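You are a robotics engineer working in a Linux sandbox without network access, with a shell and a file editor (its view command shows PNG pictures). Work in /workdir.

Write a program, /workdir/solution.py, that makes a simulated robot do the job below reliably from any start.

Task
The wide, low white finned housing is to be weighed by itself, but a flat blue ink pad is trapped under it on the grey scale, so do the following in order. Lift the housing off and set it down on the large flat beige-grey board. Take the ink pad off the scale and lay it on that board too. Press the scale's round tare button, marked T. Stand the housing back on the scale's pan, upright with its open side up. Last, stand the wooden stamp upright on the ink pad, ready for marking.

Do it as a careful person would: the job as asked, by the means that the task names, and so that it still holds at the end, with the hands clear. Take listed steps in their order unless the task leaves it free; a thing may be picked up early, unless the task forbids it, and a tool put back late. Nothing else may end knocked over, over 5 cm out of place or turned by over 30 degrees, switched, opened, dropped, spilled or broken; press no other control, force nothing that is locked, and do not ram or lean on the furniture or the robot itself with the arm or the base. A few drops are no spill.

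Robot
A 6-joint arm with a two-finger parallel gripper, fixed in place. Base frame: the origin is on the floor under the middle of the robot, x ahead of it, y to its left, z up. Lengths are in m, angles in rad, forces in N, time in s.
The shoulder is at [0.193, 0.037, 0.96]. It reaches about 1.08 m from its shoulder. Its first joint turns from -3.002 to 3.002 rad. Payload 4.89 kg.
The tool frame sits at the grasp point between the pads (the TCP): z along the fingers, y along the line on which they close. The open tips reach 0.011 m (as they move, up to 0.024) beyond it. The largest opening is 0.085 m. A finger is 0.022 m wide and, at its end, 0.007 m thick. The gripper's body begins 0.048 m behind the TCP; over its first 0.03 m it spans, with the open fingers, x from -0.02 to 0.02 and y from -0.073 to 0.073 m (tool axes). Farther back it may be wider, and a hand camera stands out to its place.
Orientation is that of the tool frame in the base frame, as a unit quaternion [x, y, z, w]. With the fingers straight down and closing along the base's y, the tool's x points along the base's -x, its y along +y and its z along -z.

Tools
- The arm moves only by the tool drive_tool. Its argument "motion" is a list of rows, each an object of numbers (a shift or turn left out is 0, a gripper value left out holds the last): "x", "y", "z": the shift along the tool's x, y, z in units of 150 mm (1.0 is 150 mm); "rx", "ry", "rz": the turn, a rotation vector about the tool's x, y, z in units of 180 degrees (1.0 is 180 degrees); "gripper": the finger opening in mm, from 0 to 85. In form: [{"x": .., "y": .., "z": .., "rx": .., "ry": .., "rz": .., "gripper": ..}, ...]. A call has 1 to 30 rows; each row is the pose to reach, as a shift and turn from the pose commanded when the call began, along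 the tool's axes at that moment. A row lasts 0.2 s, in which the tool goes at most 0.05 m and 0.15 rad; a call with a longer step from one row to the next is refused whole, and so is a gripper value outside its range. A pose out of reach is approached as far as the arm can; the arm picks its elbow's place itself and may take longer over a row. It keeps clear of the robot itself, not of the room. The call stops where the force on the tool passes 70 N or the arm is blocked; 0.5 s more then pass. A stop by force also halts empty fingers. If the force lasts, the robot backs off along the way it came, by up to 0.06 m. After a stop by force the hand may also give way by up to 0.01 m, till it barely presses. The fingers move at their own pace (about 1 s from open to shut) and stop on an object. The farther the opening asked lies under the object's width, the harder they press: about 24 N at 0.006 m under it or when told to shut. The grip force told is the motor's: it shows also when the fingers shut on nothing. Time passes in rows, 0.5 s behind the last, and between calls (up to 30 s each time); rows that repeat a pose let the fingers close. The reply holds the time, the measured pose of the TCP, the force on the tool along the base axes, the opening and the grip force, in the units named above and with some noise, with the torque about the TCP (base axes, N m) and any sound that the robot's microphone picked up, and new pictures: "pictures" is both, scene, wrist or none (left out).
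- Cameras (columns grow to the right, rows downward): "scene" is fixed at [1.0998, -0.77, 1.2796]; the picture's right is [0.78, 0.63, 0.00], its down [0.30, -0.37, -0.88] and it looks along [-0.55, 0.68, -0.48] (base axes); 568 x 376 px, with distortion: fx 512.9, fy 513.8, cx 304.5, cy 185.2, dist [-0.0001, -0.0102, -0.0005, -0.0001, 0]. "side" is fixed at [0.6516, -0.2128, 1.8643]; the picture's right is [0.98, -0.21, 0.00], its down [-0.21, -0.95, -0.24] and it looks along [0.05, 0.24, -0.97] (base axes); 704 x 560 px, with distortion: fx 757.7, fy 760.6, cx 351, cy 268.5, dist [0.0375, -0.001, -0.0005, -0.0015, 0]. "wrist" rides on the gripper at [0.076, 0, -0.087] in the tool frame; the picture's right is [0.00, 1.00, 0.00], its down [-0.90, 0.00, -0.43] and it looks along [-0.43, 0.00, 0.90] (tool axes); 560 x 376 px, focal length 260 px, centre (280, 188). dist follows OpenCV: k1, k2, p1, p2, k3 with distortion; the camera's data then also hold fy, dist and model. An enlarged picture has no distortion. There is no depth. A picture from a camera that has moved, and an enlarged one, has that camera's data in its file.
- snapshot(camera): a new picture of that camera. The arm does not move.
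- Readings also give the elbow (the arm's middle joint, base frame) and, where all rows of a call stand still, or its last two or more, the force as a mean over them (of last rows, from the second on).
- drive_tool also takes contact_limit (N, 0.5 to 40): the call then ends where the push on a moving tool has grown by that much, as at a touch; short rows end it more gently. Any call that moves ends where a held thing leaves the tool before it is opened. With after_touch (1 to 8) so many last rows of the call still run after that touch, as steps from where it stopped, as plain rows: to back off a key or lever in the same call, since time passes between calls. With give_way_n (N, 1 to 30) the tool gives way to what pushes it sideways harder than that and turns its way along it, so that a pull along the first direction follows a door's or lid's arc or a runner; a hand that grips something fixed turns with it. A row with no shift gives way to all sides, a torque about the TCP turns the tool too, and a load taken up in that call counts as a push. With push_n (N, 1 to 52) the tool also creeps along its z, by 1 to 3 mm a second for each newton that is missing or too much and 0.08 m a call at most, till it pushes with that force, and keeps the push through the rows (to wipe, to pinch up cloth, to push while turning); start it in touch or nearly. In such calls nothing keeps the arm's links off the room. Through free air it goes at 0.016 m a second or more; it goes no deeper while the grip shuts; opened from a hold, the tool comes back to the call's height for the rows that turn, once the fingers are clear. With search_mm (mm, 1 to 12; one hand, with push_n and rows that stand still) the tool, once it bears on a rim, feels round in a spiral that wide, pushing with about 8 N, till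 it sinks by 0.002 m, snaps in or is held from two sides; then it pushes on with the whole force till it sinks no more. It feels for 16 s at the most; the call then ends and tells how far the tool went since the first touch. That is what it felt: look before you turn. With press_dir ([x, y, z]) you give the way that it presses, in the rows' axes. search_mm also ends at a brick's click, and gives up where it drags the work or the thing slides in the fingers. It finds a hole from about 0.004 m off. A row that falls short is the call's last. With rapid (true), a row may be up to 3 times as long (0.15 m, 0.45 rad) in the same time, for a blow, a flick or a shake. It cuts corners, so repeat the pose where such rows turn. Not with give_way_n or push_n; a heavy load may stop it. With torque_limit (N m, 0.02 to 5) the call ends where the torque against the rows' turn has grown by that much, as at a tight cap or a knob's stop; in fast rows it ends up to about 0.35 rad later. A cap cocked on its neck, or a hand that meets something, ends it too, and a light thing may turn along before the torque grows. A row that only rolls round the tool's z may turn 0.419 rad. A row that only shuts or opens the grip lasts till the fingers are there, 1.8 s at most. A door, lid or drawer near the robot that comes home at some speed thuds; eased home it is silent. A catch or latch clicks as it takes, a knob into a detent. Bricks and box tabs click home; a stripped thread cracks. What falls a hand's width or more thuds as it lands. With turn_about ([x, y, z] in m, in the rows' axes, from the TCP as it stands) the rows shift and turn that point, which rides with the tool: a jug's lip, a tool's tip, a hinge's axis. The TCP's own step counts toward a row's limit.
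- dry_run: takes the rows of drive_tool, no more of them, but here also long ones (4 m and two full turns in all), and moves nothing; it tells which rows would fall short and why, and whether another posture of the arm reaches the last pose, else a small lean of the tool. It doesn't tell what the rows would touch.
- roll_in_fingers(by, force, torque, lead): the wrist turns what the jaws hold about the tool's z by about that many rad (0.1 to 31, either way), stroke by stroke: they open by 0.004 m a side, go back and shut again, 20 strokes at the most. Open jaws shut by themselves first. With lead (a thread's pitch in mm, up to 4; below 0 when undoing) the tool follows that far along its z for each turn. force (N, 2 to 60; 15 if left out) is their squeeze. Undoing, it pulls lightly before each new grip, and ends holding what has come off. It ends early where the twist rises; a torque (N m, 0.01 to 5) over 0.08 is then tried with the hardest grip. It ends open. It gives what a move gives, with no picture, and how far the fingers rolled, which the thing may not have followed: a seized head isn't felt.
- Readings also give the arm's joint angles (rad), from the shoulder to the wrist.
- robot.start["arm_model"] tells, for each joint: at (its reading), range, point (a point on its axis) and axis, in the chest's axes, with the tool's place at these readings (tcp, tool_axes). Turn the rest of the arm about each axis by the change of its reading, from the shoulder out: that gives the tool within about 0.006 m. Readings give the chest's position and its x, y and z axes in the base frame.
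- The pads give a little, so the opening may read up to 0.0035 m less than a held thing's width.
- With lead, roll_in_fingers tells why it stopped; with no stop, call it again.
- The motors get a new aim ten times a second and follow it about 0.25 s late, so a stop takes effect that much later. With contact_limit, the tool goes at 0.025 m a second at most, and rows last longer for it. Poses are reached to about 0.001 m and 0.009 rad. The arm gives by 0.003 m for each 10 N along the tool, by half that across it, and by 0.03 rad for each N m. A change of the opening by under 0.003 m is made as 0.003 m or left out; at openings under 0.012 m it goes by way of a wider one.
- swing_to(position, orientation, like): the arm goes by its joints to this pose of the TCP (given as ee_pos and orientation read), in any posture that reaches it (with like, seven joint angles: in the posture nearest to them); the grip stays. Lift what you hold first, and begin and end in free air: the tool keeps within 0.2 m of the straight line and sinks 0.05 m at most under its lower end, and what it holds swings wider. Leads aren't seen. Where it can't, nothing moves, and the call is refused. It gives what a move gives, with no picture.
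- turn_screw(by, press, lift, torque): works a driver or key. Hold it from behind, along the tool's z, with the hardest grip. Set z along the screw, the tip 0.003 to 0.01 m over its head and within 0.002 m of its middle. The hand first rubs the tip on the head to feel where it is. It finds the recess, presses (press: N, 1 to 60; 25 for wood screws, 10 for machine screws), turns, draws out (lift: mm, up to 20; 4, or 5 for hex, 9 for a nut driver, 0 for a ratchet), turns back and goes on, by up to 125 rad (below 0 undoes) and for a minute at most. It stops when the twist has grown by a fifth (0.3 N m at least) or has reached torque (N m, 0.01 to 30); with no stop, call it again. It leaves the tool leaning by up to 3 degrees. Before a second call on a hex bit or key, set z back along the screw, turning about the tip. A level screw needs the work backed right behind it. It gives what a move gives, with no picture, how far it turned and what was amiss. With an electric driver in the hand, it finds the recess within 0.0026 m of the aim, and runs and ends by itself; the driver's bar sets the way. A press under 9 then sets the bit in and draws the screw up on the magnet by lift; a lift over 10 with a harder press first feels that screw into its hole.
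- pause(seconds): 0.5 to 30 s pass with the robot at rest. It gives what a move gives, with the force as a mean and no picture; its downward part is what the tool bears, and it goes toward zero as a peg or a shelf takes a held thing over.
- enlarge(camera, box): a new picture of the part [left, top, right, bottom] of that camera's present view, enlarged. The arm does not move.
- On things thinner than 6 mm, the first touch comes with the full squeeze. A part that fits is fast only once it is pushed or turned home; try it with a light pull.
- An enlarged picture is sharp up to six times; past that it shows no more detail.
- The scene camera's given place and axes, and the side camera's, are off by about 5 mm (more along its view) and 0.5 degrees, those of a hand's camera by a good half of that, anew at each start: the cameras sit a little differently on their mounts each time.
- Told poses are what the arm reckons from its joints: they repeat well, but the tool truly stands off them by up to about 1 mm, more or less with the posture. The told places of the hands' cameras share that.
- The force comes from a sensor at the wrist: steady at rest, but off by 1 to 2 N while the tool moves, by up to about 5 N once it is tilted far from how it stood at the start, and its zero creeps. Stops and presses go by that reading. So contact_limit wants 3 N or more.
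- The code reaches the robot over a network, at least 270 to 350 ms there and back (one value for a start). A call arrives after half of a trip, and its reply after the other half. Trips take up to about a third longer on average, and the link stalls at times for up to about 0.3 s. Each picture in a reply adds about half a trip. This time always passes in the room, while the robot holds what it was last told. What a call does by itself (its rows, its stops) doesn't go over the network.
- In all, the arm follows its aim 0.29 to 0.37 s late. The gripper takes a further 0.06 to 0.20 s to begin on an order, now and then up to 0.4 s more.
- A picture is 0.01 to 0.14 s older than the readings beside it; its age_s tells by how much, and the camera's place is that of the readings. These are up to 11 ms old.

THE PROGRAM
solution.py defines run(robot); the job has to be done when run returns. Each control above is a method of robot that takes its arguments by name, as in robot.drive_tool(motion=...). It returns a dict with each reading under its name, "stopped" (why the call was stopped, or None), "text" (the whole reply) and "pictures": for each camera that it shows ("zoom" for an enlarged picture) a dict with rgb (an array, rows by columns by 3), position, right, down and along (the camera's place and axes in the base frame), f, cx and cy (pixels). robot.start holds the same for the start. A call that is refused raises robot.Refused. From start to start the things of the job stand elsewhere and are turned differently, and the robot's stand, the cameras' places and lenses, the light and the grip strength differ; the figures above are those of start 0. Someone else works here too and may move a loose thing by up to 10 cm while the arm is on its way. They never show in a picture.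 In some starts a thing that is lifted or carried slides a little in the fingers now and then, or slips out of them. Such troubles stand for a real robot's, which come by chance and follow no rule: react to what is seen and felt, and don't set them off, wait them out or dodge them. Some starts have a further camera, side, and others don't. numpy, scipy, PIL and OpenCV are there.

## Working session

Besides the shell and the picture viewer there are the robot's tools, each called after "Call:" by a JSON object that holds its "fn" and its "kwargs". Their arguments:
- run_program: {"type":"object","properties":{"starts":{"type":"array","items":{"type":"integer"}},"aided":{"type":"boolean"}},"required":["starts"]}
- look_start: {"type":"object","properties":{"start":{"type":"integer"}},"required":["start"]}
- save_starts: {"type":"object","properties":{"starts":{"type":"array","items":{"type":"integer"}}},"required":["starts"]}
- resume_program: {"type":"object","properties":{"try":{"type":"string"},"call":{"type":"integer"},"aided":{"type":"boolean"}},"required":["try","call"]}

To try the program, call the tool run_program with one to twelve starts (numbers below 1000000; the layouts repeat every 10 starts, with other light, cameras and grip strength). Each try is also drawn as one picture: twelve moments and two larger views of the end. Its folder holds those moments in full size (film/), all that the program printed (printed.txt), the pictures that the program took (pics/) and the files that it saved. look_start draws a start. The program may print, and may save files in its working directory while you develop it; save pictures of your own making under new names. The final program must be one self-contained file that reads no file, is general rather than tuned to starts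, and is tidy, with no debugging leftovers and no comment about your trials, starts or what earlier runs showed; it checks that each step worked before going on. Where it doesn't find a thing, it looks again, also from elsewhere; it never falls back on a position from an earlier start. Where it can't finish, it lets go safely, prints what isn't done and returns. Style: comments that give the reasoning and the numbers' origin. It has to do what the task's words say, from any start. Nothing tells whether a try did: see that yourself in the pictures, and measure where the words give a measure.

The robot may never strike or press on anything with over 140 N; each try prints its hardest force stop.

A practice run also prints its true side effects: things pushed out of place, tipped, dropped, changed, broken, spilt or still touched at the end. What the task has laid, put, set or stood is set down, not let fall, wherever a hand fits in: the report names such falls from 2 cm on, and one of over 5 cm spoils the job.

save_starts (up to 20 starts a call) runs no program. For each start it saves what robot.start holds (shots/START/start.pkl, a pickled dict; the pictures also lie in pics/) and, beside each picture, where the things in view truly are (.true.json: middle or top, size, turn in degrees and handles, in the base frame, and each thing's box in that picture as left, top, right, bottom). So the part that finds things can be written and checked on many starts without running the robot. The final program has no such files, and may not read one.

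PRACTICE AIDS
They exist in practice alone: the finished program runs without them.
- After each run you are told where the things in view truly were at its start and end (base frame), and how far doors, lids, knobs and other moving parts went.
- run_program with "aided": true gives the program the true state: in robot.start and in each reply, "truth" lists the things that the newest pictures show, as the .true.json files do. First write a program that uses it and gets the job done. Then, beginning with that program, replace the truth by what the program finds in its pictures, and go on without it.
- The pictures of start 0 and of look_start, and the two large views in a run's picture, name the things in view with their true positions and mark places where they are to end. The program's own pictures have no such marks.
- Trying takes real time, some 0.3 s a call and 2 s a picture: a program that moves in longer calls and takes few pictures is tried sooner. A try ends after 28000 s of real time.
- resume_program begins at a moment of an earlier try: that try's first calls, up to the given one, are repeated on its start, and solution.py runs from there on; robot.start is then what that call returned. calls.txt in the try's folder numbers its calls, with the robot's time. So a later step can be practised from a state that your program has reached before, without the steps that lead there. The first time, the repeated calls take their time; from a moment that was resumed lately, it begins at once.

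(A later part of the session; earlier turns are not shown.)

```bash
cd /workdir && wc -l dev/*.py && cat dev/p1_geom.py
```

```text
   445 dev/_m.py
    49 dev/base.py
    46 dev/data.py
    32 dev/ex1.py
    42 dev/ex2.py
    28 dev/meas.py
    14 dev/mont.py
   189 dev/p1_geom.py
    19 dev/p2_aided.py
   399 dev/p2_eye.py
    98 dev/p3_arm.py
   493 dev/p4_job.py
   358 dev/p4_job_old.py
    66 dev/p5_trace.py
    22 dev/t_cal.py
    19 dev/t_col.py
     9 dev/t_dbg.py
    34 dev/t_dims.py
    25 dev/t_held.py
     9 dev/t_mount.py
    35 dev/t_search.py
    22 dev/t_search2.py
    38 dev/t_stamp.py
    26 dev/t_stamp2.py
    15 dev/t_wood.py
  2532 total
"""Weigh the housing by itself, then stand the stamp on the ink pad.

The wrist camera finds each thing by fitting its known shape. Every move of a thing goes
look, grip, carry low, set down by touch, look again, and is repeated if that last look
does not show it in its place. Poses are 4x4 matrices in the base frame, lengths are in m.
"""
from collections import namedtuple
from contextlib import suppress
from functools import partial

import cv2
import numpy as np
from scipy.optimize import least_squares
from scipy.spatial.transform import Rotation

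# Length, width and height. A thing's frame is at the middle of its foot, z up, x lengthwise.
SIZE = {
    "housing": (0.162, 0.162, 0.034),
    "pad": (0.100, 0.070, 0.012),
    "stamp": (0.060, 0.028, 0.074),
    "board": (0.418, 0.300, 0.006),
    "scale": (0.220, 0.170, 0.018),
}
# Details of the shapes, measured in enlarged pictures.
RING_RADII = (0.0637, 0.0782)        # the flat ring on top of the housing's wall
# Where a thing belongs on each support, in that one's frame: on the scale, the middle of the pan.
SEAT = {"scale": (0.018, 0, 0.018), "board": (0, 0, 0.006), "pad": (0, 0, 0.012)}
BUTTON = (-0.086, -0.055, 0.021)     # top of the tare button, in the scale's frame
BUTTON_RADIUS = 0.009
KNOB_HEIGHT = 0.061                  # middle of the widest band of the stamp's knob
USUAL_TABLE_HEIGHT = 0.76            # starts the first search; the height is then measured


class Unfinished(Exception):
    """A step could not be done; the message tells why."""


# ---------------------------------------------------------------------------- geometry

def frame(position=(0, 0, 0), turn=(0, 0, 0)):
    """Pose from a position and a rotation vector."""
    pose = np.eye(4)
    pose[:3, :3] = Rotation.from_rotvec(turn).as_matrix()
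    pose[:3, 3] = position
    return pose


def upright(position, yaw=0.0):
    return frame(position, (0, 0, yaw))


def tool_pose(reading):
    return frame(reading["ee_pos"], Rotation.from_quat(reading["orientation"]).as_rotvec())


def transform(pose, points):
    return np.asarray(points) @ pose[:3, :3].T + pose[:3, 3]


def yaw_of(pose):
    return np.arctan2(pose[1, 0] - pose[0, 1], pose[0, 0] + pose[1, 1])


def tilt_of(pose):
    return np.arccos(np.clip(pose[2, 2], -1, 1))


def difference(a, b):
    """Distance and angle between two poses."""
    return (np.linalg.norm(a[:3, 3] - b[:3, 3]),
            Rotation.from_matrix(a[:3, :3].T @ b[:3, :3]).magnitude())


def turns(count):
    return np.linspace(-np.pi, np.pi, count, endpoint=False)


def box_corners(length, width, bottom, top):
    return np.array([(x, y, z) for z in (bottom, top)
                     for x, y in np.array([(1, 1), (-1, 1), (-1, -1), (1, -1)])
                     * (length / 2, width / 2)])


def circle(radius, height, count=16):
    angle = turns(count)
    return np.c_[radius * np.cos(angle), radius * np.sin(angle), np.full(count, height)]


def hull_points(name):
    """Points that span a thing, in its own frame."""
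    length, width, height = SIZE[name]
    if name == "housing":
        return np.r_[circle(length / 2, 0), circle(length / 2, height)]
    if name == "stamp":
        return np.r_[box_corners(length, width, 0, 0.019), circle(0.013, height - 0.004, 8)]
    return box_corners(length, width, 0, height)


def middle_of(name, pose):
    return transform(pose, (0, 0, SIZE[name][2] / 2))


def distance_to(name, pose, points):
    """Level distance from points to a thing's footprint; below zero inside it."""
    middle = middle_of(name, pose)[:2]
    offset = points[..., :2] - middle
    if name in ("housing", "stamp"):
        radius = np.linalg.norm(transform(pose, hull_points(name))[:, :2] - middle, axis=1).max()
        return np.linalg.norm(offset, axis=-1) - radius
    beyond = np.abs(offset @ upright((0, 0, 0), yaw_of(pose))[:2, :2]) - np.divide(SIZE[name][:2], 2)
    return np.linalg.norm(np.maximum(beyond, 0), axis=-1) + np.minimum(beyond.max(axis=-1), 0)


def top_of(name, pose):
    return transform(pose, hull_points(name))[:, 2].max()


# ---------------------------------------------------------------------------- the hand's shape

FINGERS_DOWN = frame(turn=(0, np.pi, 0))
OPEN = 0.085


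def hand_pose(position, yaw=0.0, lean=0.0, roll=0.0):
    """Tool pose whose camera faces along yaw; a positive lean swings the fingers that way."""
    return upright(position, yaw) @ frame(turn=(roll, -lean, 0)) @ FINGERS_DOWN


def backed_off(tool, distance):
    return tool @ frame((0, 0, -distance))


def tip_reach(opening):
    """How far the fingertips stand beyond the TCP.

    The fingers swing on 0.057 m links: 0.011 m when open, 0.024 m at the most.
    """
    sine = (opening / 2 - 0.0065) / 0.0572
    return 0.0238 - 0.0572 * (1 - np.sqrt(1 - sine ** 2))


def hand_balls(opening):
    """Rows of x, y, z, radius (tool frame) that cover fingers, links, camera and wrist."""
    side, tip = opening / 2, tip_reach(opening)
    finger = [(0.006, side + 0.005, tip - 0.005, 0.005), (-0.006, side + 0.005, tip - 0.005, 0.005),
              (0, side + 0.008, tip - 0.025, 0.012), (0, side + 0.015, tip - 0.050, 0.020),
              (0, 0.053, -0.068, 0.022)]
    body = [(0.078, 0, -0.10, 0.022), (-0.046, 0, -0.10, 0.022), (0, 0, -0.12, 0.045),
            (0, 0, -0.18, 0.050), (0, 0, -0.24, 0.065)]
    return np.r_[finger, np.array(finger) * (1, -1, 1, 1), body]



# A way to hold a thing: the tool's pose in its frame, its width between the jaws, and a cost.
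Grip = namedtuple("Grip", "pose width cost")


def approach_opening(width):
    """The opening that leaves 0.014 m on each side of a thing, as far as the jaws go."""
    return min(width + 0.028, OPEN)


def grips(name):
    """All the ways to hold a thing."""
    def at(point, width, depth, cost, yaw=0.0, lean=0.0):
        # The shut fingertips end depth beyond the point.
        return Grip(hand_pose(point, yaw, lean) @ frame((0, 0, depth - tip_reach(width))), width, cost)

    if name == "housing":
        # Far too wide for the jaws, so they pinch its wall with the fins, 0.018 m thick. The tips
        # end 0.004 m over the bowl's floor.
        radius = RING_RADII[0] + 0.009
        return [at((radius * np.cos(angle), radius * np.sin(angle), 0.010), 0.018, 0, 0, angle + side)
                for angle in turns(16) for side in (-np.pi / 2, np.pi / 2)]
    if name == "pad":
        # Only its width fits the jaws. Best is the middle, the tips just over what it lies on.
        return [at((along, 0, height), SIZE["pad"][1], 0, 60 * abs(along) + 200 * height, yaw)
                for along in (0, -0.012, 0.012, -0.024, 0.024) for height in (0.0025, 0.006)
                for yaw in (0, np.pi)]
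    # The knob is round, so any side will do. Leaning gives more reach, and lets a lying stamp be
    # turned upright; that takes the very tips, for the table is close under them.
    by_knob = [at((0, 0, KNOB_HEIGHT), 0.027, depth, cost, yaw, lean)
               for yaw in turns(24) for lean in np.radians(np.arange(-120, 121, 7.5))
               for depth, cost in ((0.023, 0), (0.006, 2))]
    # A lying stamp also fits the jaws from foot to top, which helps at the edge of the reach.
    length = SIZE["stamp"][2]
    return by_knob + [Grip(upright((0, 0, length / 2), yaw) @ frame(turn=(side, 0, 0))
                           @ frame((0, 0, 0.004 - tip_reach(length))), length, 4)
                      for yaw in turns(24) for side in (-np.pi / 2, np.pi / 2)]
```

```bash
cd /workdir && cat dev/p2_eye.py
```

```text
# ---------------------------------------------------------------------------- vision

# Mixes of red, green and blue. Only their steps across edges are used, never their levels,
# so neither the exposure nor a colour cast matters much.
LIGHT, WARM, GREEN, BLUE = range(4)
MIXES = np.array([(1 / 3, 1 / 3, 1 / 3), (1, -0.5, -0.5), (-0.5, 1, -0.5), (-0.5, -0.5, 1)], "f4")
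# The least slope (grey levels a pixel) that counts as an edge; about twice the grain's.
LEAST_SLOPE = np.array([2.0, 1.0, 1.0, 2.0])


def round_edge(radius, centre, mix, sign, count):
    """Rows of point, normal, mix. The mix falls along the normal: outwards if sign is 1."""
    outward = circle(1, 0, count)
    return np.c_[centre + radius * outward, sign * outward, np.full(count, mix)]


def square_edge(length, width, centre, mix, spacing, corner):
    """As round_edge, for a rectangle's sides without its corners; the mix falls outwards."""
    rows = []
    for normal, depth, span in (((1, 0), length, width), ((0, 1), width, length)):
        for sign in (1, -1):
            x, y = sign * np.array(normal)
            for at in np.linspace(corner - span / 2, span / 2 - corner, round(span / spacing)):
                point = np.add(centre, (x * depth / 2 - y * at, y * depth / 2 + x * at, 0))
                rows.append((*point, x, y, 0, mix))
    return np.array(rows)


# What is seen of each flat-topped thing: the white ring; the blue felt; the beige board on the
# blue-green table; the scale's grey plate with its green display and its black button.
EDGES = {
    "housing": np.r_[round_edge(RING_RADII[1], (0, 0, 0.034), LIGHT, 1, 72),
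                     round_edge(RING_RADII[0], (0, 0, 0.034), LIGHT, -1, 48)],
    "pad": square_edge(0.089, 0.059, (0, 0, 0.012), BLUE, 0.004, 0.004),
    "board": square_edge(0.414, 0.298, (0, 0, 0.006), WARM, 0.012, 0.02),
    "scale": np.r_[square_edge(0.220, 0.170, (0, 0, 0.018), WARM, 0.010, 0.022),
                   square_edge(0.024, 0.061, (-0.086, 0, 0.018), GREEN, 0.005, 0.004),
                   round_edge(BUTTON_RADIUS, BUTTON, LIGHT, -1, 16)],
}
# For the first search: the turns that look different, and the grid's pitch.
SEARCH = {"housing": ([0.0], 0.004), "pad": (turns(40)[20:], 0.003),
          "board": (turns(100)[50:], 0.008), "scale": (turns(72), 0.005)}
WORK_AREA = ((0.25, -0.75), (1.25, 0.75))       # least and greatest x and y that the arm reaches
# Heights over the table at which to search: on table or board, on the scale, on the pad on that.
FOOT_HEIGHTS = {"housing": (0.003, 0.018, 0.030), "pad": (0.003, 0.018), "board": (0,), "scale": (0,)}
# The share of its edges that has to be in sight to fix a thing; three sides of a rectangle.
LEAST_IN_SIGHT = {"housing": 0.6, "pad": 0.55, "board": 0.55, "scale": 0.42}
# Height and radius along the stamp's turned handle.
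HANDLE = ((0.019, 0.0087), (0.030, 0.0058), (0.044, 0.0068), (0.057, 0.0132), (0.066, 0.0132),
          (0.074, 0.0078))
HANDLE_RINGS = [circle(radius, height) for height, radius in HANDLE]
# The stamp's convex parts as (corners, is wood), from its foot up: rubber, block, handle.
BLOCK = box_corners(0.0585, 0.0268, 0.004, 0.0187)
STAMP_PARTS = [(box_corners(0.056, 0.024, 0, 0.004), 0), (BLOCK, 1),
               *((np.r_[low, high], 1) for low, high in zip(HANDLE_RINGS, HANDLE_RINGS[1:]))]
LABEL = BLOCK[BLOCK[:, 1] < 0]       # white paper covers one long side of the block
# Turns in which the stamp can rest: upright, on either long side, on an end and its knob.
STAMP_RESTS = ((0, 0, 0), (np.pi / 2, 0, 0), (-np.pi / 2, 0, 0), (0, 1.94, 0), (0, -1.94, 0))


# A fitted pose, the share of what is in sight that agrees with it, and the share in sight.
Fit = namedtuple("Fit", "pose agreement in_sight")


def nudged(pose, pivot, change):
    """The pose, shifted by change[:3] and turned by change[3:] in the frame pivot."""
    return pivot @ frame(change[:3], change[3:6]) @ np.linalg.inv(pivot) @ pose


def fill_hull(canvas, pixels, value):
    # Corners go to OpenCV in sixteenths of a pixel.
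    hull = cv2.convexHull(np.round(np.clip(pixels, -4000, 4000) * 16).astype(np.int32))
    cv2.fillConvexPoly(canvas, hull, value, shift=4)


def sample(image, pixels):
    """Values of an image at a two-dimensional array of (column, row) places."""
    return cv2.remap(image, pixels.astype("f4"), None, cv2.INTER_LINEAR,
                     borderMode=cv2.BORDER_REPLICATE)


def camera_pose(picture):
    pose = np.eye(4)
    pose[:3] = np.array([picture[key] for key in ("right", "down", "along", "position")]).T
    return pose


class View:
    """One picture of the wrist camera."""

    def __init__(self, picture, eye, opening):
        self.told = camera_pose(picture)
        self.camera = self.told @ eye.mount_error
        self.tool = self.told @ np.linalg.inv(eye.mount)
        self.opening = opening
        self.focal = picture["f"]
        self.centre = np.array([picture["cx"], picture["cy"]]) - 0.5
        self.rgb = cv2.GaussianBlur(picture["rgb"].astype("f4"), (0, 0), 0.8) * eye.gains
        self.mixes = self.rgb @ MIXES.T
        self.hues = np.log(self.rgb + 6) @ MIXES.T      # the same in light and in shade

    def project(self, points, camera=None):
        camera = self.camera if camera is None else camera
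        local = (points - camera[:3, 3]) @ camera[:3, :3]
        return self.centre + self.focal * local[..., :2] / np.maximum(local[..., 2:], 0.01)

    def point_at(self, pixel, height):
        """Where the line of sight through a pixel comes down to a height."""
        ray = self.camera[:3, :3] @ np.r_[(pixel - self.centre) / self.focal, 1]
        return self.camera[:3, 3] + ray * (height - self.camera[2, 3]) / min(ray[2], -0.05)

    def unhidden(self, others):
        """1 where neither the fingers nor the other things (name: pose) block the view."""
        hidden = np.zeros(self.rgb.shape[:2], np.uint8)
        side, tip = self.opening / 2, tip_reach(self.opening)
        # Cross-sections of a finger from its tip back: half width, inner y, outer y, z.
        sections = ((0.011, side, side + 0.008, tip), (0.011, side, side + 0.014, tip - 0.038),
                    (0.018, 0.5 * side, side + 0.028, tip - 0.052), (0.020, 0.0, 0.075, -0.065))
        for sign in (-1, 1):
            rings = [np.array([(x, sign * y, z) for x in (-half, half) for y in (inner, outer)])
                     for half, inner, outer, z in sections]
            for front, back in zip(rings, rings[1:]):
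                fill_hull(hidden, self.project(transform(self.tool, np.r_[front, back])), 1)
        for name, pose in others.items():
            fill_hull(hidden, self.project(transform(pose, hull_points(name))), 1)
        hidden[[0, -1]] = hidden[:, [0, -1]] = 1
        return (1 - cv2.dilate(hidden, np.ones((7, 7), np.uint8))).astype("f4")

    def edges_near(self, name, pose, unhidden, reach):
        """Seek each point of a thing's edges within reach pixels of where the pose puts it.

        Gives the places found, the edges' normals, which points are in sight, and which are sharp.
        """
        edges = EDGES[name]
        at = self.project(transform(pose, edges[:, :3]))
        along = self.project(transform(pose, edges[:, :3] + np.cross((0, 0, 1e-4), edges[:, 3:6]))) - at
        along /= np.maximum(np.linalg.norm(along, axis=1, keepdims=True), 1e-12)
        normals = np.c_[-along[:, 1], along[:, 0]]
        offsets = np.arange(-reach - 1, reach + 1.01, 0.5)
        line = at[:, None] + offsets[:, None] * normals[:, None]
        profile = sum(sample(self.mixes, line + step * along[:, None]) for step in (-1.5, 0, 1.5)) / 3
        mix, index = edges[:, 6].astype(int), np.arange(len(edges))
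        profile = profile[index, :, mix]
        slope = profile[:, :-2] - profile[:, 2:]
        # Of two edges of like strength the nearer one wins.
        peak = 1 + (slope * np.exp(-0.5 * (offsets[1:-1] / reach) ** 2))[:, 1:-1].argmax(axis=1)
        before, top, after = (slope[index, peak + step] for step in (-1, 0, 1))
        fine = np.clip(0.5 * (after - before) / np.maximum(2 * top - before - after, 1e-3), -1, 1)
        found = at + (offsets[1 + peak] + 0.5 * fine)[:, None] * normals
        in_sight = sample(unhidden, at[None])[0] > 0.5
        sharp = in_sight & (top > LEAST_SLOPE[mix]) & (sample(unhidden, found[None])[0] > 0.5)
        return found, normals, in_sight, sharp

    def likely_places(self, name, foot_height, unhidden):
        """The two poses on a level plane at which the picture best shows the thing's edges."""
        edges, (yaws, pitch) = EDGES[name], SEARCH[name]
        height = foot_height + SIZE[name][2]
        rows, columns = unhidden.shape
        span = np.array([self.point_at(np.array(pixel), height)[:2] for pixel in
                         ((0, 0), (columns, 0), (0, rows), (columns, rows))])
        low, high = np.clip([span.min(axis=0), span.max(axis=0)], *WORK_AREA)
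        if (high - low).min() < 0.05:
            return []
        x, y = np.meshgrid(np.arange(low[0], high[0], pitch), np.arange(low[1], high[1], pitch))
        pixels = self.project(np.dstack([x, y, np.full(x.shape, height)]))
        plan, valid = sample(self.mixes, pixels), sample(unhidden, pixels)
        border = int(np.abs(edges[:, :2]).max() * 1.5 / pitch) + 1
        falls = {}
        for mix in np.unique(edges[:, 6]).astype(int):
            smooth = cv2.GaussianBlur(plan[..., mix], (0, 0), 1.0)
            fall = -np.array(np.gradient(smooth))[::-1]
            # Strong edges count no more than clear ones, so that shape decides, not contrast.
            fall *= valid / (np.hypot(*fall) + 1.5 * LEAST_SLOPE[mix])
            falls[mix] = np.pad(fall, ((0, 0), (border, border), (border, border)))
        best, best_yaw = np.full(x.shape, -np.inf), np.zeros(x.shape)
        for yaw in yaws:
            turn, score = upright((0, 0, 0), yaw)[:2, :2], np.zeros(x.shape, "f4")
            for edge in edges:
                column, row = border + np.round(turn @ edge[:2] / pitch).astype(int)
                part = falls[int(edge[6])][:, row:row + x.shape[0], column:column + x.shape[1]]
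                normal = (turn @ edge[3:5]).astype("f4")
                score += normal[0] * part[0] + normal[1] * part[1]
            best_yaw[score > best] = yaw
            best = np.maximum(best, score)
        peaks = np.argwhere(best == cv2.dilate(best, np.ones((9, 9), np.uint8)))
        peaks = sorted(map(tuple, peaks), key=lambda peak: -best[peak])[:2]
        return [upright((x[peak], y[peak], foot_height), best_yaw[peak]) for peak in peaks]

    def shows_felt(self, pose, unhidden):
        """Whether blue lies inside the pad's edges. The felt's blueness is 0.4 to 0.5."""
        pixels = self.project(transform(pose, EDGES["pad"][:, :3] - 0.005 * EDGES["pad"][:, 3:6]))[None]
        hues = sample(self.hues, pixels)[sample(unhidden, pixels) > 0.5]
        # The table and the floor are bluish too, but by their lack of red.
        return len(hues) > 0 and np.median(hues[:, BLUE] - hues[:, GREEN]) > 0.4

    def wood(self):
        """1 on the stamp's wood, 0 elsewhere. Its warmth is 0.3 to 0.7, the board's under 0.17."""
        return np.clip((self.hues[..., WARM] - 0.17) / 0.14, 0, 1)

    def draw_stamp(self, pose, corner, scale, seen):
        """The wood that the stamp would show at pose, in a window from corner, scaled by scale.

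        Its flat top is glossy and may look grey, so that is drawn as it is seen.
        """
        canvas = np.zeros((2 * seen.shape[0], 2 * seen.shape[1], 2), np.uint8)
        eye = transform(np.linalg.inv(pose), self.camera[:3, 3])

        def paint(corners, wood, top=0):
            pixels = self.project(transform(pose, corners))
            fill_hull(canvas, (pixels - corner + 0.5) * 2 * scale - 0.5, (255 * wood, 255 * top))

        # The parts are stacked along the stamp's z: paint the farthest in z first.
        for corners, wood in sorted(STAMP_PARTS, key=lambda part: -np.abs(
                eye[2] - np.clip(eye[2], part[0][0, 2], part[0][-1, 2]))):
            paint(corners, wood)
            if corners is BLOCK and eye[1] < LABEL[0, 1]:
                paint(LABEL, 0)
        if eye[2] > SIZE["stamp"][2]:
            paint(HANDLE_RINGS[-1], 0, 1)
        canvas = cv2.resize(canvas, seen.shape[::-1], interpolation=cv2.INTER_AREA) / np.float32(255)
        return canvas[..., 0] + canvas[..., 1] * seen


def fit_edges(name, pose, pivot, spread, views, masks):
    """Move pose until the thing's edges lie on those in the views.

    spread tells how far it is expected to shift and turn about pivot. Six more values in it
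    have the camera's error on its mount fitted too, and the views corrected by it.
    """
    points = EDGES[name][:, :3]

    def misses(values, found):
        placed = transform(nudged(pose, pivot, values * spread), points)
        if len(values) > 6:
            for view in views:
                view.camera = view.told @ frame(*(values * spread)[6:].reshape(2, 3))
        return np.concatenate([((view.project(placed) - places) * normals).sum(axis=1)
                               for view, (places, normals, _, _) in zip(views, found)])

    def residuals(values, found, sharp, softness):
        miss = misses(values, found)[sharp]
        # Far misses are other edges, and count only by their logarithm.
        return np.r_[np.sign(miss) * softness * np.sqrt(np.log1p((miss / softness) ** 2)), values]

    # Pixels to the millimetre: the model is true to about 0.7 mm, an edge's place to 1.2 px.
    fineness = 0.001 * views[0].focal / np.linalg.norm(pivot[:3, 3] - views[0].camera[:3, 3])
    tolerance = max(1.2, 0.7 * fineness)
    values = np.zeros(len(spread))
    for reach in np.ceil(tolerance * np.array([8, 4, 2, 1.5])):
        found = [view.edges_near(name, nudged(pose, pivot, values * spread), mask, reach)
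                 for view, mask in zip(views, masks)]
        in_sight, sharp = (np.concatenate([item[index] for item in found]) for index in (2, 3))
        values = least_squares(residuals, values, args=(found, sharp, reach / 4), max_nfev=12).x
    hits = (sharp & (np.abs(misses(values, found)) < tolerance)).sum()
    return Fit(nudged(pose, pivot, values * spread), hits / max(in_sight.sum(), 1), in_sight.mean())


def fit_stamp(poses, pivots, spread, view, unhidden):
    """Fit the stamp's outline to the wood in the picture, from the best of the given poses."""
    pixels = np.concatenate([view.project(transform(pose, hull_points("stamp"))) for pose in poses])
    size = np.array(unhidden.shape[::-1])
    margin = 0.2 * np.ptp(pixels, axis=0).max()
    corner = np.clip(pixels.min(axis=0) - margin, 0, size - 8).astype(int)
    end = np.clip(pixels.max(axis=0) + margin, corner + 8, size).astype(int)
    scale = min(2.0, 110 / (end - corner).max())
    window = np.s_[corner[1]:end[1], corner[0]:end[0]]
    wood, weight = (cv2.resize(image[window], None, fx=scale, fy=scale, interpolation=cv2.INTER_AREA)
                    for image in (view.wood().astype("f4"), unhidden))
    # Wood is believed wherever it shows; its absence only where nothing hides the stamp.
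    weight = np.maximum(weight, wood > 0.5)

    def overlap(pose):
        drawn = view.draw_stamp(pose, corner, scale, wood) * weight
        return np.minimum(drawn, wood).sum() / max(np.maximum(drawn, wood).sum(), 1)

    def residuals(values, start, blur):
        drawn = view.draw_stamp(nudged(*start, values * spread), corner, scale, wood)
        return np.r_[0.5 * cv2.GaussianBlur((drawn - wood) * weight, (0, 0), blur).ravel(), values]

    def slopes(values, start, blur):
        # The drawing has whole pixels, so differences are taken over 0.5 mm and 1 degree.
        steps = np.diag(np.repeat((0.0005, 0.017), 3) / spread)
        return np.array([(residuals(values + step, start, blur) - residuals(values - step, start, blur))
                         / (2 * step.sum()) for step in steps]).T

    fits = []
    for start in sorted(zip(poses, pivots), key=lambda start: -overlap(start[0]))[:5]:
        values = np.zeros(6)
        for blur in (3.0, 1.0):
            values = least_squares(residuals, values, slopes, args=(start, blur), max_nfev=10).x
        fits.append(((residuals(values, start, 1.0) ** 2).sum(), nudged(*start, values * spread)))
    pose = min(fits, key=lambda fit: fit[0])[1]
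    outline = view.project(transform(pose, np.concatenate([BLOCK, *HANDLE_RINGS[1:3]])))
    return Fit(pose, overlap(pose), (sample(unhidden, outline[None]) > 0.5).mean())


def find_flat(name, view, unhidden, last, table):
    """Pose of the housing, pad, board or scale at rest, tried first where it last was; or None."""
    # Board and scale lie flat on the table; the other two may have come to rest across a step.
    tilt = 0.15 if name in ("housing", "pad") else 0.003
    # The round housing shows no turn.
    spread = np.array([0.02, 0.02, 0.01, tilt, tilt, 1e-4 if name == "housing" else 0.2])

    def best_of(poses):
        fits = [fit_edges(name, pose, frame(middle_of(name, pose)), spread, [view], [unhidden])
                for pose in poses]
        # The right pose puts 88 to 100 % of the points in sight on an edge, a wrong one 80 at most.
        fits = [fit for fit in fits if fit.agreement > 0.82 and fit.in_sight > LEAST_IN_SIGHT[name]
                and (name != "pad" or view.shows_felt(fit.pose, unhidden))]
        return max(fits, key=lambda fit: fit.agreement * fit.in_sight, default=None)

    fit = best_of([] if last is None else [last]) or best_of(
        [pose for height in FOOT_HEIGHTS[name]
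         for pose in view.likely_places(name, table + height, unhidden)])
    return fit and fit.pose


def find_stamp(view, others, ground):
    """Pose of the stamp, standing or lying on the ground (a function of the place); or None."""
    _, _, sizes, pixels = cv2.connectedComponentsWithStats((view.wood() > 0.5).astype(np.uint8))
    corners = np.concatenate([corners for corners, _ in STAMP_PARTS])
    eye = view.camera[:3, 3]
    for blob in 1 + np.argsort(-sizes[1:, cv2.CC_STAT_AREA])[:4]:
        floor = ground(np.zeros(3))
        for _ in range(2):
            floor = ground(view.point_at(pixels[blob], floor + 0.025))
        place = view.point_at(pixels[blob], floor + 0.025)
        area = sizes[blob, cv2.CC_STAT_AREA] * ((place - eye) @ view.camera[:3, 2] / view.focal) ** 2
        # From any side the stamp shows 11 to 35 square centimetres of wood.
        if not (0.0008 < area < 0.0045 and np.array_equal(np.clip(place[:2], *WORK_AREA), place[:2])):
            continue
        poses = []
        for rest in STAMP_RESTS:
            for yaw in turns(12):
                pose = upright((0, 0, 0), yaw) @ frame(turn=rest) @ frame((0, 0, -0.03))
                rise = -transform(pose, corners)[:, 2].min()
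                poses.append(frame(view.point_at(pixels[blob], floor + rise)) @ pose)
        nearer = {name: pose for name, pose in others.items()
                  if distance_to(name, pose, eye) < np.linalg.norm((place - eye)[:2])}
        fit = fit_stamp(poses, [frame(middle_of("stamp", pose)) for pose in poses],
                        np.array([0.02, 0.02, 0.002, 0.07, 0.07, 0.5]), view, view.unhidden(nearer))
        # A part of a standing stamp can pass for a lying one, so all of it has to be in sight.
        if fit.agreement > 0.8 and fit.in_sight > 0.94:
            return fit.pose
    return None


def find_held(name, view, in_hand):
    """Pose in the tool frame of a held thing, which may have slid and swung; or None."""
    unhidden = view.unhidden({})
    starts = [(frame((0, 0, -slide)) @ view.tool, swing) for slide in (0, 0.01, 0.02)
              for swing in ((0, 0, 0), (0, 0.3, 0), (0, -0.3, 0), (0, 0.7, 0), (0, -0.7, 0),
                            (0.15, 0, 0), (-0.15, 0, 0))]
    poses = [pivot @ frame(turn=swing) @ in_hand for pivot, swing in starts]
    pivots = [pivot for pivot, _ in starts]
    if name == "stamp":
        fit = fit_stamp(poses, pivots, np.array([0.003, 0.002, 0.005, 0.03, 0.1, 0.2]), view, unhidden)
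        good = fit.agreement > 0.85 and fit.in_sight > 0.6
    else:
        spread = np.array([0.005, 0.002, 0.005, 0.05, 0.1, 0.03 if name == "pad" else 1e-4])
        fits = (fit_edges(name, *start, spread, [view], [unhidden]) for start in zip(poses, pivots))
        fit = next(fits)
        if fit.agreement < 0.75:
            fit = max(fit, *fits, key=lambda fit: fit.agreement * fit.in_sight)
        # Of the held housing only a quarter is in the picture.
        good = fit.agreement > 0.7 and fit.in_sight > 0.18
    return np.linalg.inv(view.tool) @ fit.pose if good else None


class Eye:
    """The wrist camera, with what has been learnt of its mounting and its colours."""

    def __init__(self, robot):
        self.robot = robot
        self.mount = np.linalg.inv(tool_pose(robot.start)) @ camera_pose(robot.start["pictures"]["wrist"])
        self.mount_error = np.eye(4)
        self.gains = np.ones(3, "f4")

    def picture(self, opening):
        return View(self.robot.snapshot(camera="wrist")["pictures"]["wrist"], self, opening)

    def calibrate(self, views, scale, housing):
        """Learn the mount's error from views of the scale, and white from the housing's ring.

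        Gives the scale's true pose, or None if the views do not agree.
        """
        # The mount is told to about 3 mm and 0.3 degrees.
        spread = np.array([0.02, 0.02, 0.02, 0.002, 0.002, 0.1, *[0.004] * 3, *[0.006] * 3])
        masks = [view.unhidden({"housing": housing}) for view in views]
        fit = fit_edges("scale", scale, scale, spread, views, masks)
        if fit.agreement < 0.85:
            return None
        self.mount_error = np.linalg.inv(views[0].told) @ views[0].camera
        ring = transform(housing, circle(np.mean(RING_RADII), SIZE["housing"][2]))
        white = np.median(np.concatenate([sample(view.rgb, view.project(ring)[None])[0]
                                          for view in views]), axis=0)
        self.gains = self.gains * white.mean() / white
        return fit.pose
```

```bash
cd /workdir && cat dev/p3_arm.py dev/p5_trace.py
```

```text
# ---------------------------------------------------------------------------- the arm

class Arm:
    """Moves the tool to poses given in the base frame, and keeps the last readings."""

    # Link lengths, from the joints' points in robot.start["arm_model"].
    TOOL_LENGTH, WRIST_LINK, SIDE_OFFSET = 0.242, 0.100, 0.134
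    JOINT_RADIUS = 0.065    # covers the housings of the wrist's joints
    MOST_STRETCH = 0.805    # upper arm and forearm make 0.817 m; the elbow stays a little bent
    MOST_ROLL = 2.95        # the last joint ends at 3.05 rad

    def __init__(self, robot):
        self.robot = robot
        self.reading = robot.start
        self.clicks = 0
        chest = np.array(robot.start["chest axes"]).T
        self.shoulder = robot.start["chest position"] + chest @ robot.start["arm_model"]["point"][0]

    @property
    def pose(self):
        return tool_pose(self.reading)

    @property
    def opening(self):
        return self.reading["opening"]

    def posture(self, tools):
        """For tool poses: first joint's angle, last joint's angle, and the forearm's end."""
        y, z = tools[..., :3, 1], tools[..., :3, 2]
        wrist = tools[..., :3, 3] - self.TOOL_LENGTH * z - self.shoulder
        radius = np.maximum(np.hypot(wrist[..., 0], wrist[..., 1]), self.SIDE_OFFSET)
        swing = np.arctan2(wrist[..., 1], wrist[..., 0]) - np.arcsin(self.SIDE_OFFSET / radius)
        side = np.stack([-np.sin(swing), np.cos(swing), 0 * swing], axis=-1)
        link = np.cross(z, side)
        link /= np.linalg.norm(link, axis=-1, keepdims=True)
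        roll = np.arctan2((y * link).sum(-1), (y * np.cross(link, z)).sum(-1))
        return swing, roll, self.shoulder + wrist - self.WRIST_LINK * link - self.SIDE_OFFSET * side

    def reaches(self, tools):
        _, roll, forearm = self.posture(tools)
        stretch = np.linalg.norm(forearm - self.shoulder, axis=-1)
        # Under 0.25 m the elbow is folded nearly to its end.
        return (stretch > 0.25) & (stretch < self.MOST_STRETCH) & (np.abs(roll) < self.MOST_ROLL)

    def coordinates(self, tool):
        """x, y, z, yaw, lean, roll for hand_pose, the yaw counted as the last joint turns.

        A straight line in these never winds that joint over its end.
        """
        swing, roll, _ = self.posture(tool)
        level = tool @ FINGERS_DOWN
        yaw = yaw_of(level)
        yaw += 2 * np.pi * np.round((swing - roll - yaw) / (2 * np.pi))
        tilt = Rotation.from_matrix((upright((0, 0, 0), -yaw) @ level)[:3, :3]).as_rotvec()
        return np.r_[tool[:3, 3], yaw, -tilt[1], tilt[0]]

    def drive(self, rows, **options):
        self.reading = self.robot.drive_tool(motion=rows, **options)
        self.clicks += "click" in str(self.reading.get("heard", ""))
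        return not self.reading["stopped"]

    def follow(self, path, speed, opening=None, **options):
        """Go through the poses of path at speed (m/s). False if the move was stopped."""
        path = np.array([self.pose, *path])
        # A row lasts 0.2 s; it turns by 0.12 rad at the most, of the 0.15 rad allowed.
        turn_step = min(0.12, speed * 1.2)
        steps = np.array([difference(a, b) for a, b in zip(path, path[1:])])
        rows_so_far = np.r_[0, np.cumsum((steps / (0.2 * speed, turn_step)).max(axis=1) + 1e-6)]
        count = int(np.ceil(rows_so_far[-1]))
        poses = []
        for at in np.interp(np.arange(1, count + 1) * rows_so_far[-1] / count,
                            rows_so_far, np.arange(len(path))):
            index = min(int(at), len(path) - 2)
            step = np.linalg.inv(path[index]) @ path[index + 1]
            turn = Rotation.from_matrix(step[:3, :3]).as_rotvec()
            poses.append(path[index] @ frame(step[:3, 3] * (at - index), turn * (at - index)))
        # A call takes 30 rows, and 20 keep its whole turn under half a circle.
        for first in range(0, count, 20):
            origin = np.linalg.inv(self.pose)
            rows = []
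            for pose in poses[first:first + 20]:
                step = origin @ pose
                values = np.r_[step[:3, 3] / 0.15,
                               Rotation.from_matrix(step[:3, :3]).as_rotvec() / np.pi]
                rows.append(dict(zip(("x", "y", "z", "rx", "ry", "rz"), values.tolist())))
                if opening is not None:
                    rows[-1]["gripper"] = 1000 * opening
            if not self.drive(rows, **options):
                return False
        return True

    def feel(self, tool, force):
        """Creep straight to a pose. True if a touch of that force ended the move before."""
        return not self.follow([tool], 0.02, contact_limit=force)

    def grip(self, opening):
        self.drive([{"gripper": 1000 * opening}] * 2)

import io, builtins, pickle, sys, time
NAMES={'housing':'wide downlight housing','pad':'ink pad','stamp':'rubber stamp','board':'grey work board','scale':'kitchen scale pan'}
BUF=io.StringIO(); LOG=[]; TRUE={}; JOB=[]
def print(*a,**k):
    builtins.print(*a,file=BUF,**k)
    if str(a[0]).startswith(('Not done','Done','!')): builtins.print(*a)
def callers(n=4,skip=2):
    f=sys._getframe(skip); names=[]
    while f and f.f_code.co_name!='run': names.append(f.f_code.co_name); f=f.f_back
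    return '<'.join([x for x in names if x not in('follow','transfer','wrapped','picture','<listcomp>','spot')][:n])
def note(r):
    T={o['name']:o for o in r.get('truth',[])}
    for n,k in NAMES.items():
        o=T.get(k)
        if o is None: continue
        if n=='scale': TRUE[n]=(np.array(o['top'])-SEAT['scale']+(0,0,0.009),0,0); continue
        new=(np.array(o['centre']),o['yaw'],o['tilt']); old=TRUE.get(n)
        if old is not None and JOB and JOB[0].held!=n and (np.abs(new[0]-old[0]).max()>0.0025 or abs(new[1]-old[1])>3 or abs(new[2]-old[2])>2): print('      TRUE',n,new)
        TRUE[n]=new
_drive=Arm.drive
def drive(self,rows,**o):
    ok=_drive(self,rows,**o); r=self.reading
    c=self.coordinates(self.pose)
    print('%6.1f'%r['time'],callers(3)[:28].ljust(28),np.round(c,3).tolist(),'Fz',r['ft_force'][2],'op',r['opening'],r.get('heard',''),(r['stopped'] or '')[:70])
    if r['stopped'] and 'contact_limit' not in o or r.get('heard') not in (None,'','click',[]): print('!',r['time'],callers(2),r.get('heard',''),(r['stopped'] or '')[:70])
    return ok
Arm.drive=drive
def picture(self,opening):
    r=self.robot.snapshot(camera='wrist'); note(r); j=JOB[0]
    LOG.append(dict(picture=r['pictures']['wrist'],truth=r.get('truth'),opening=opening,mount=self.mount,mount_error=self.mount_error,gains=self.gains,things=dict(j.things),table=j.table,held=j.held,in_hand=j.in_hand,tag=callers(3),time=j.arm.reading['time']))
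    print('       picture',len(LOG)-1,LOG[-1]['tag'])
    return View(r['pictures']['wrist'],self,opening)
Eye.picture=picture
def tell(name,pose):
    if pose is None: return 'not seen'
    s='%s yaw %.0f tilt %.1f'%(np.round(middle_of(name,pose),3).tolist(),np.degrees(yaw_of(pose)),np.degrees(tilt_of(pose)))
    if name in TRUE and LOG[-1]['truth']:
        e=1000*(middle_of(name,pose)-TRUE[name][0]); s+=' err %s true tilt %d'%(np.round(e,1).tolist(),TRUE[name][2])+(' BIG' if np.abs(e).max()>6 else '')
    return s
_find=Job.find
def find(self,name,view):
    p=_find(self,name,view); c=callers(1)
    if c!='notice_moved' or (p is not None and np.linalg.norm((middle_of(name,p)-middle_of(name,self.things[name]))[:2])>0.006):
        print('         ',c,name,tell(name,p))
        if c=='notice_moved' and not (name=='pad' and self.held=='housing'): print('! noticed',name,len(LOG)-1)
    if p is None and c in('locate','pick'): print('! not seen',c,name,len(LOG)-1)
    return p
Job.find=find
_held=find_held
def find_held(name,view,in_hand):
    p=_held(name,view,in_hand); mid=frame((0,0,SIZE[name][2]/2))
    d=None if p is None else difference(p@mid,in_hand@mid)
    print('          held',name,tell(name,None if p is None else view.tool@p),'' if p is None else 'change %.1f mm %.1f deg'%(d[0]*1000,np.degrees(d[1])))
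    if p is None or d[0]>0.007 or d[1]>0.1: print('! held',name,len(LOG)-1,d and np.round(d,3))
    return p
_init=Job.__init__
def init(self,robot): _init(self,robot); JOB[:]=[self]
Job.__init__=init
_run=run
def run(robot):
    note(robot.start); t=time.process_time()
    try: _run(robot)
    finally:
        print('! time',JOB[0].arm.reading['time'],'pictures',len(LOG),'cpu %.0f'%(time.process_time()-t),'table %.4f'%JOB[0].table)
        pickle.dump(LOG,open('log.pkl','wb')); open('trace.txt','w').write(BUF.getvalue())
```

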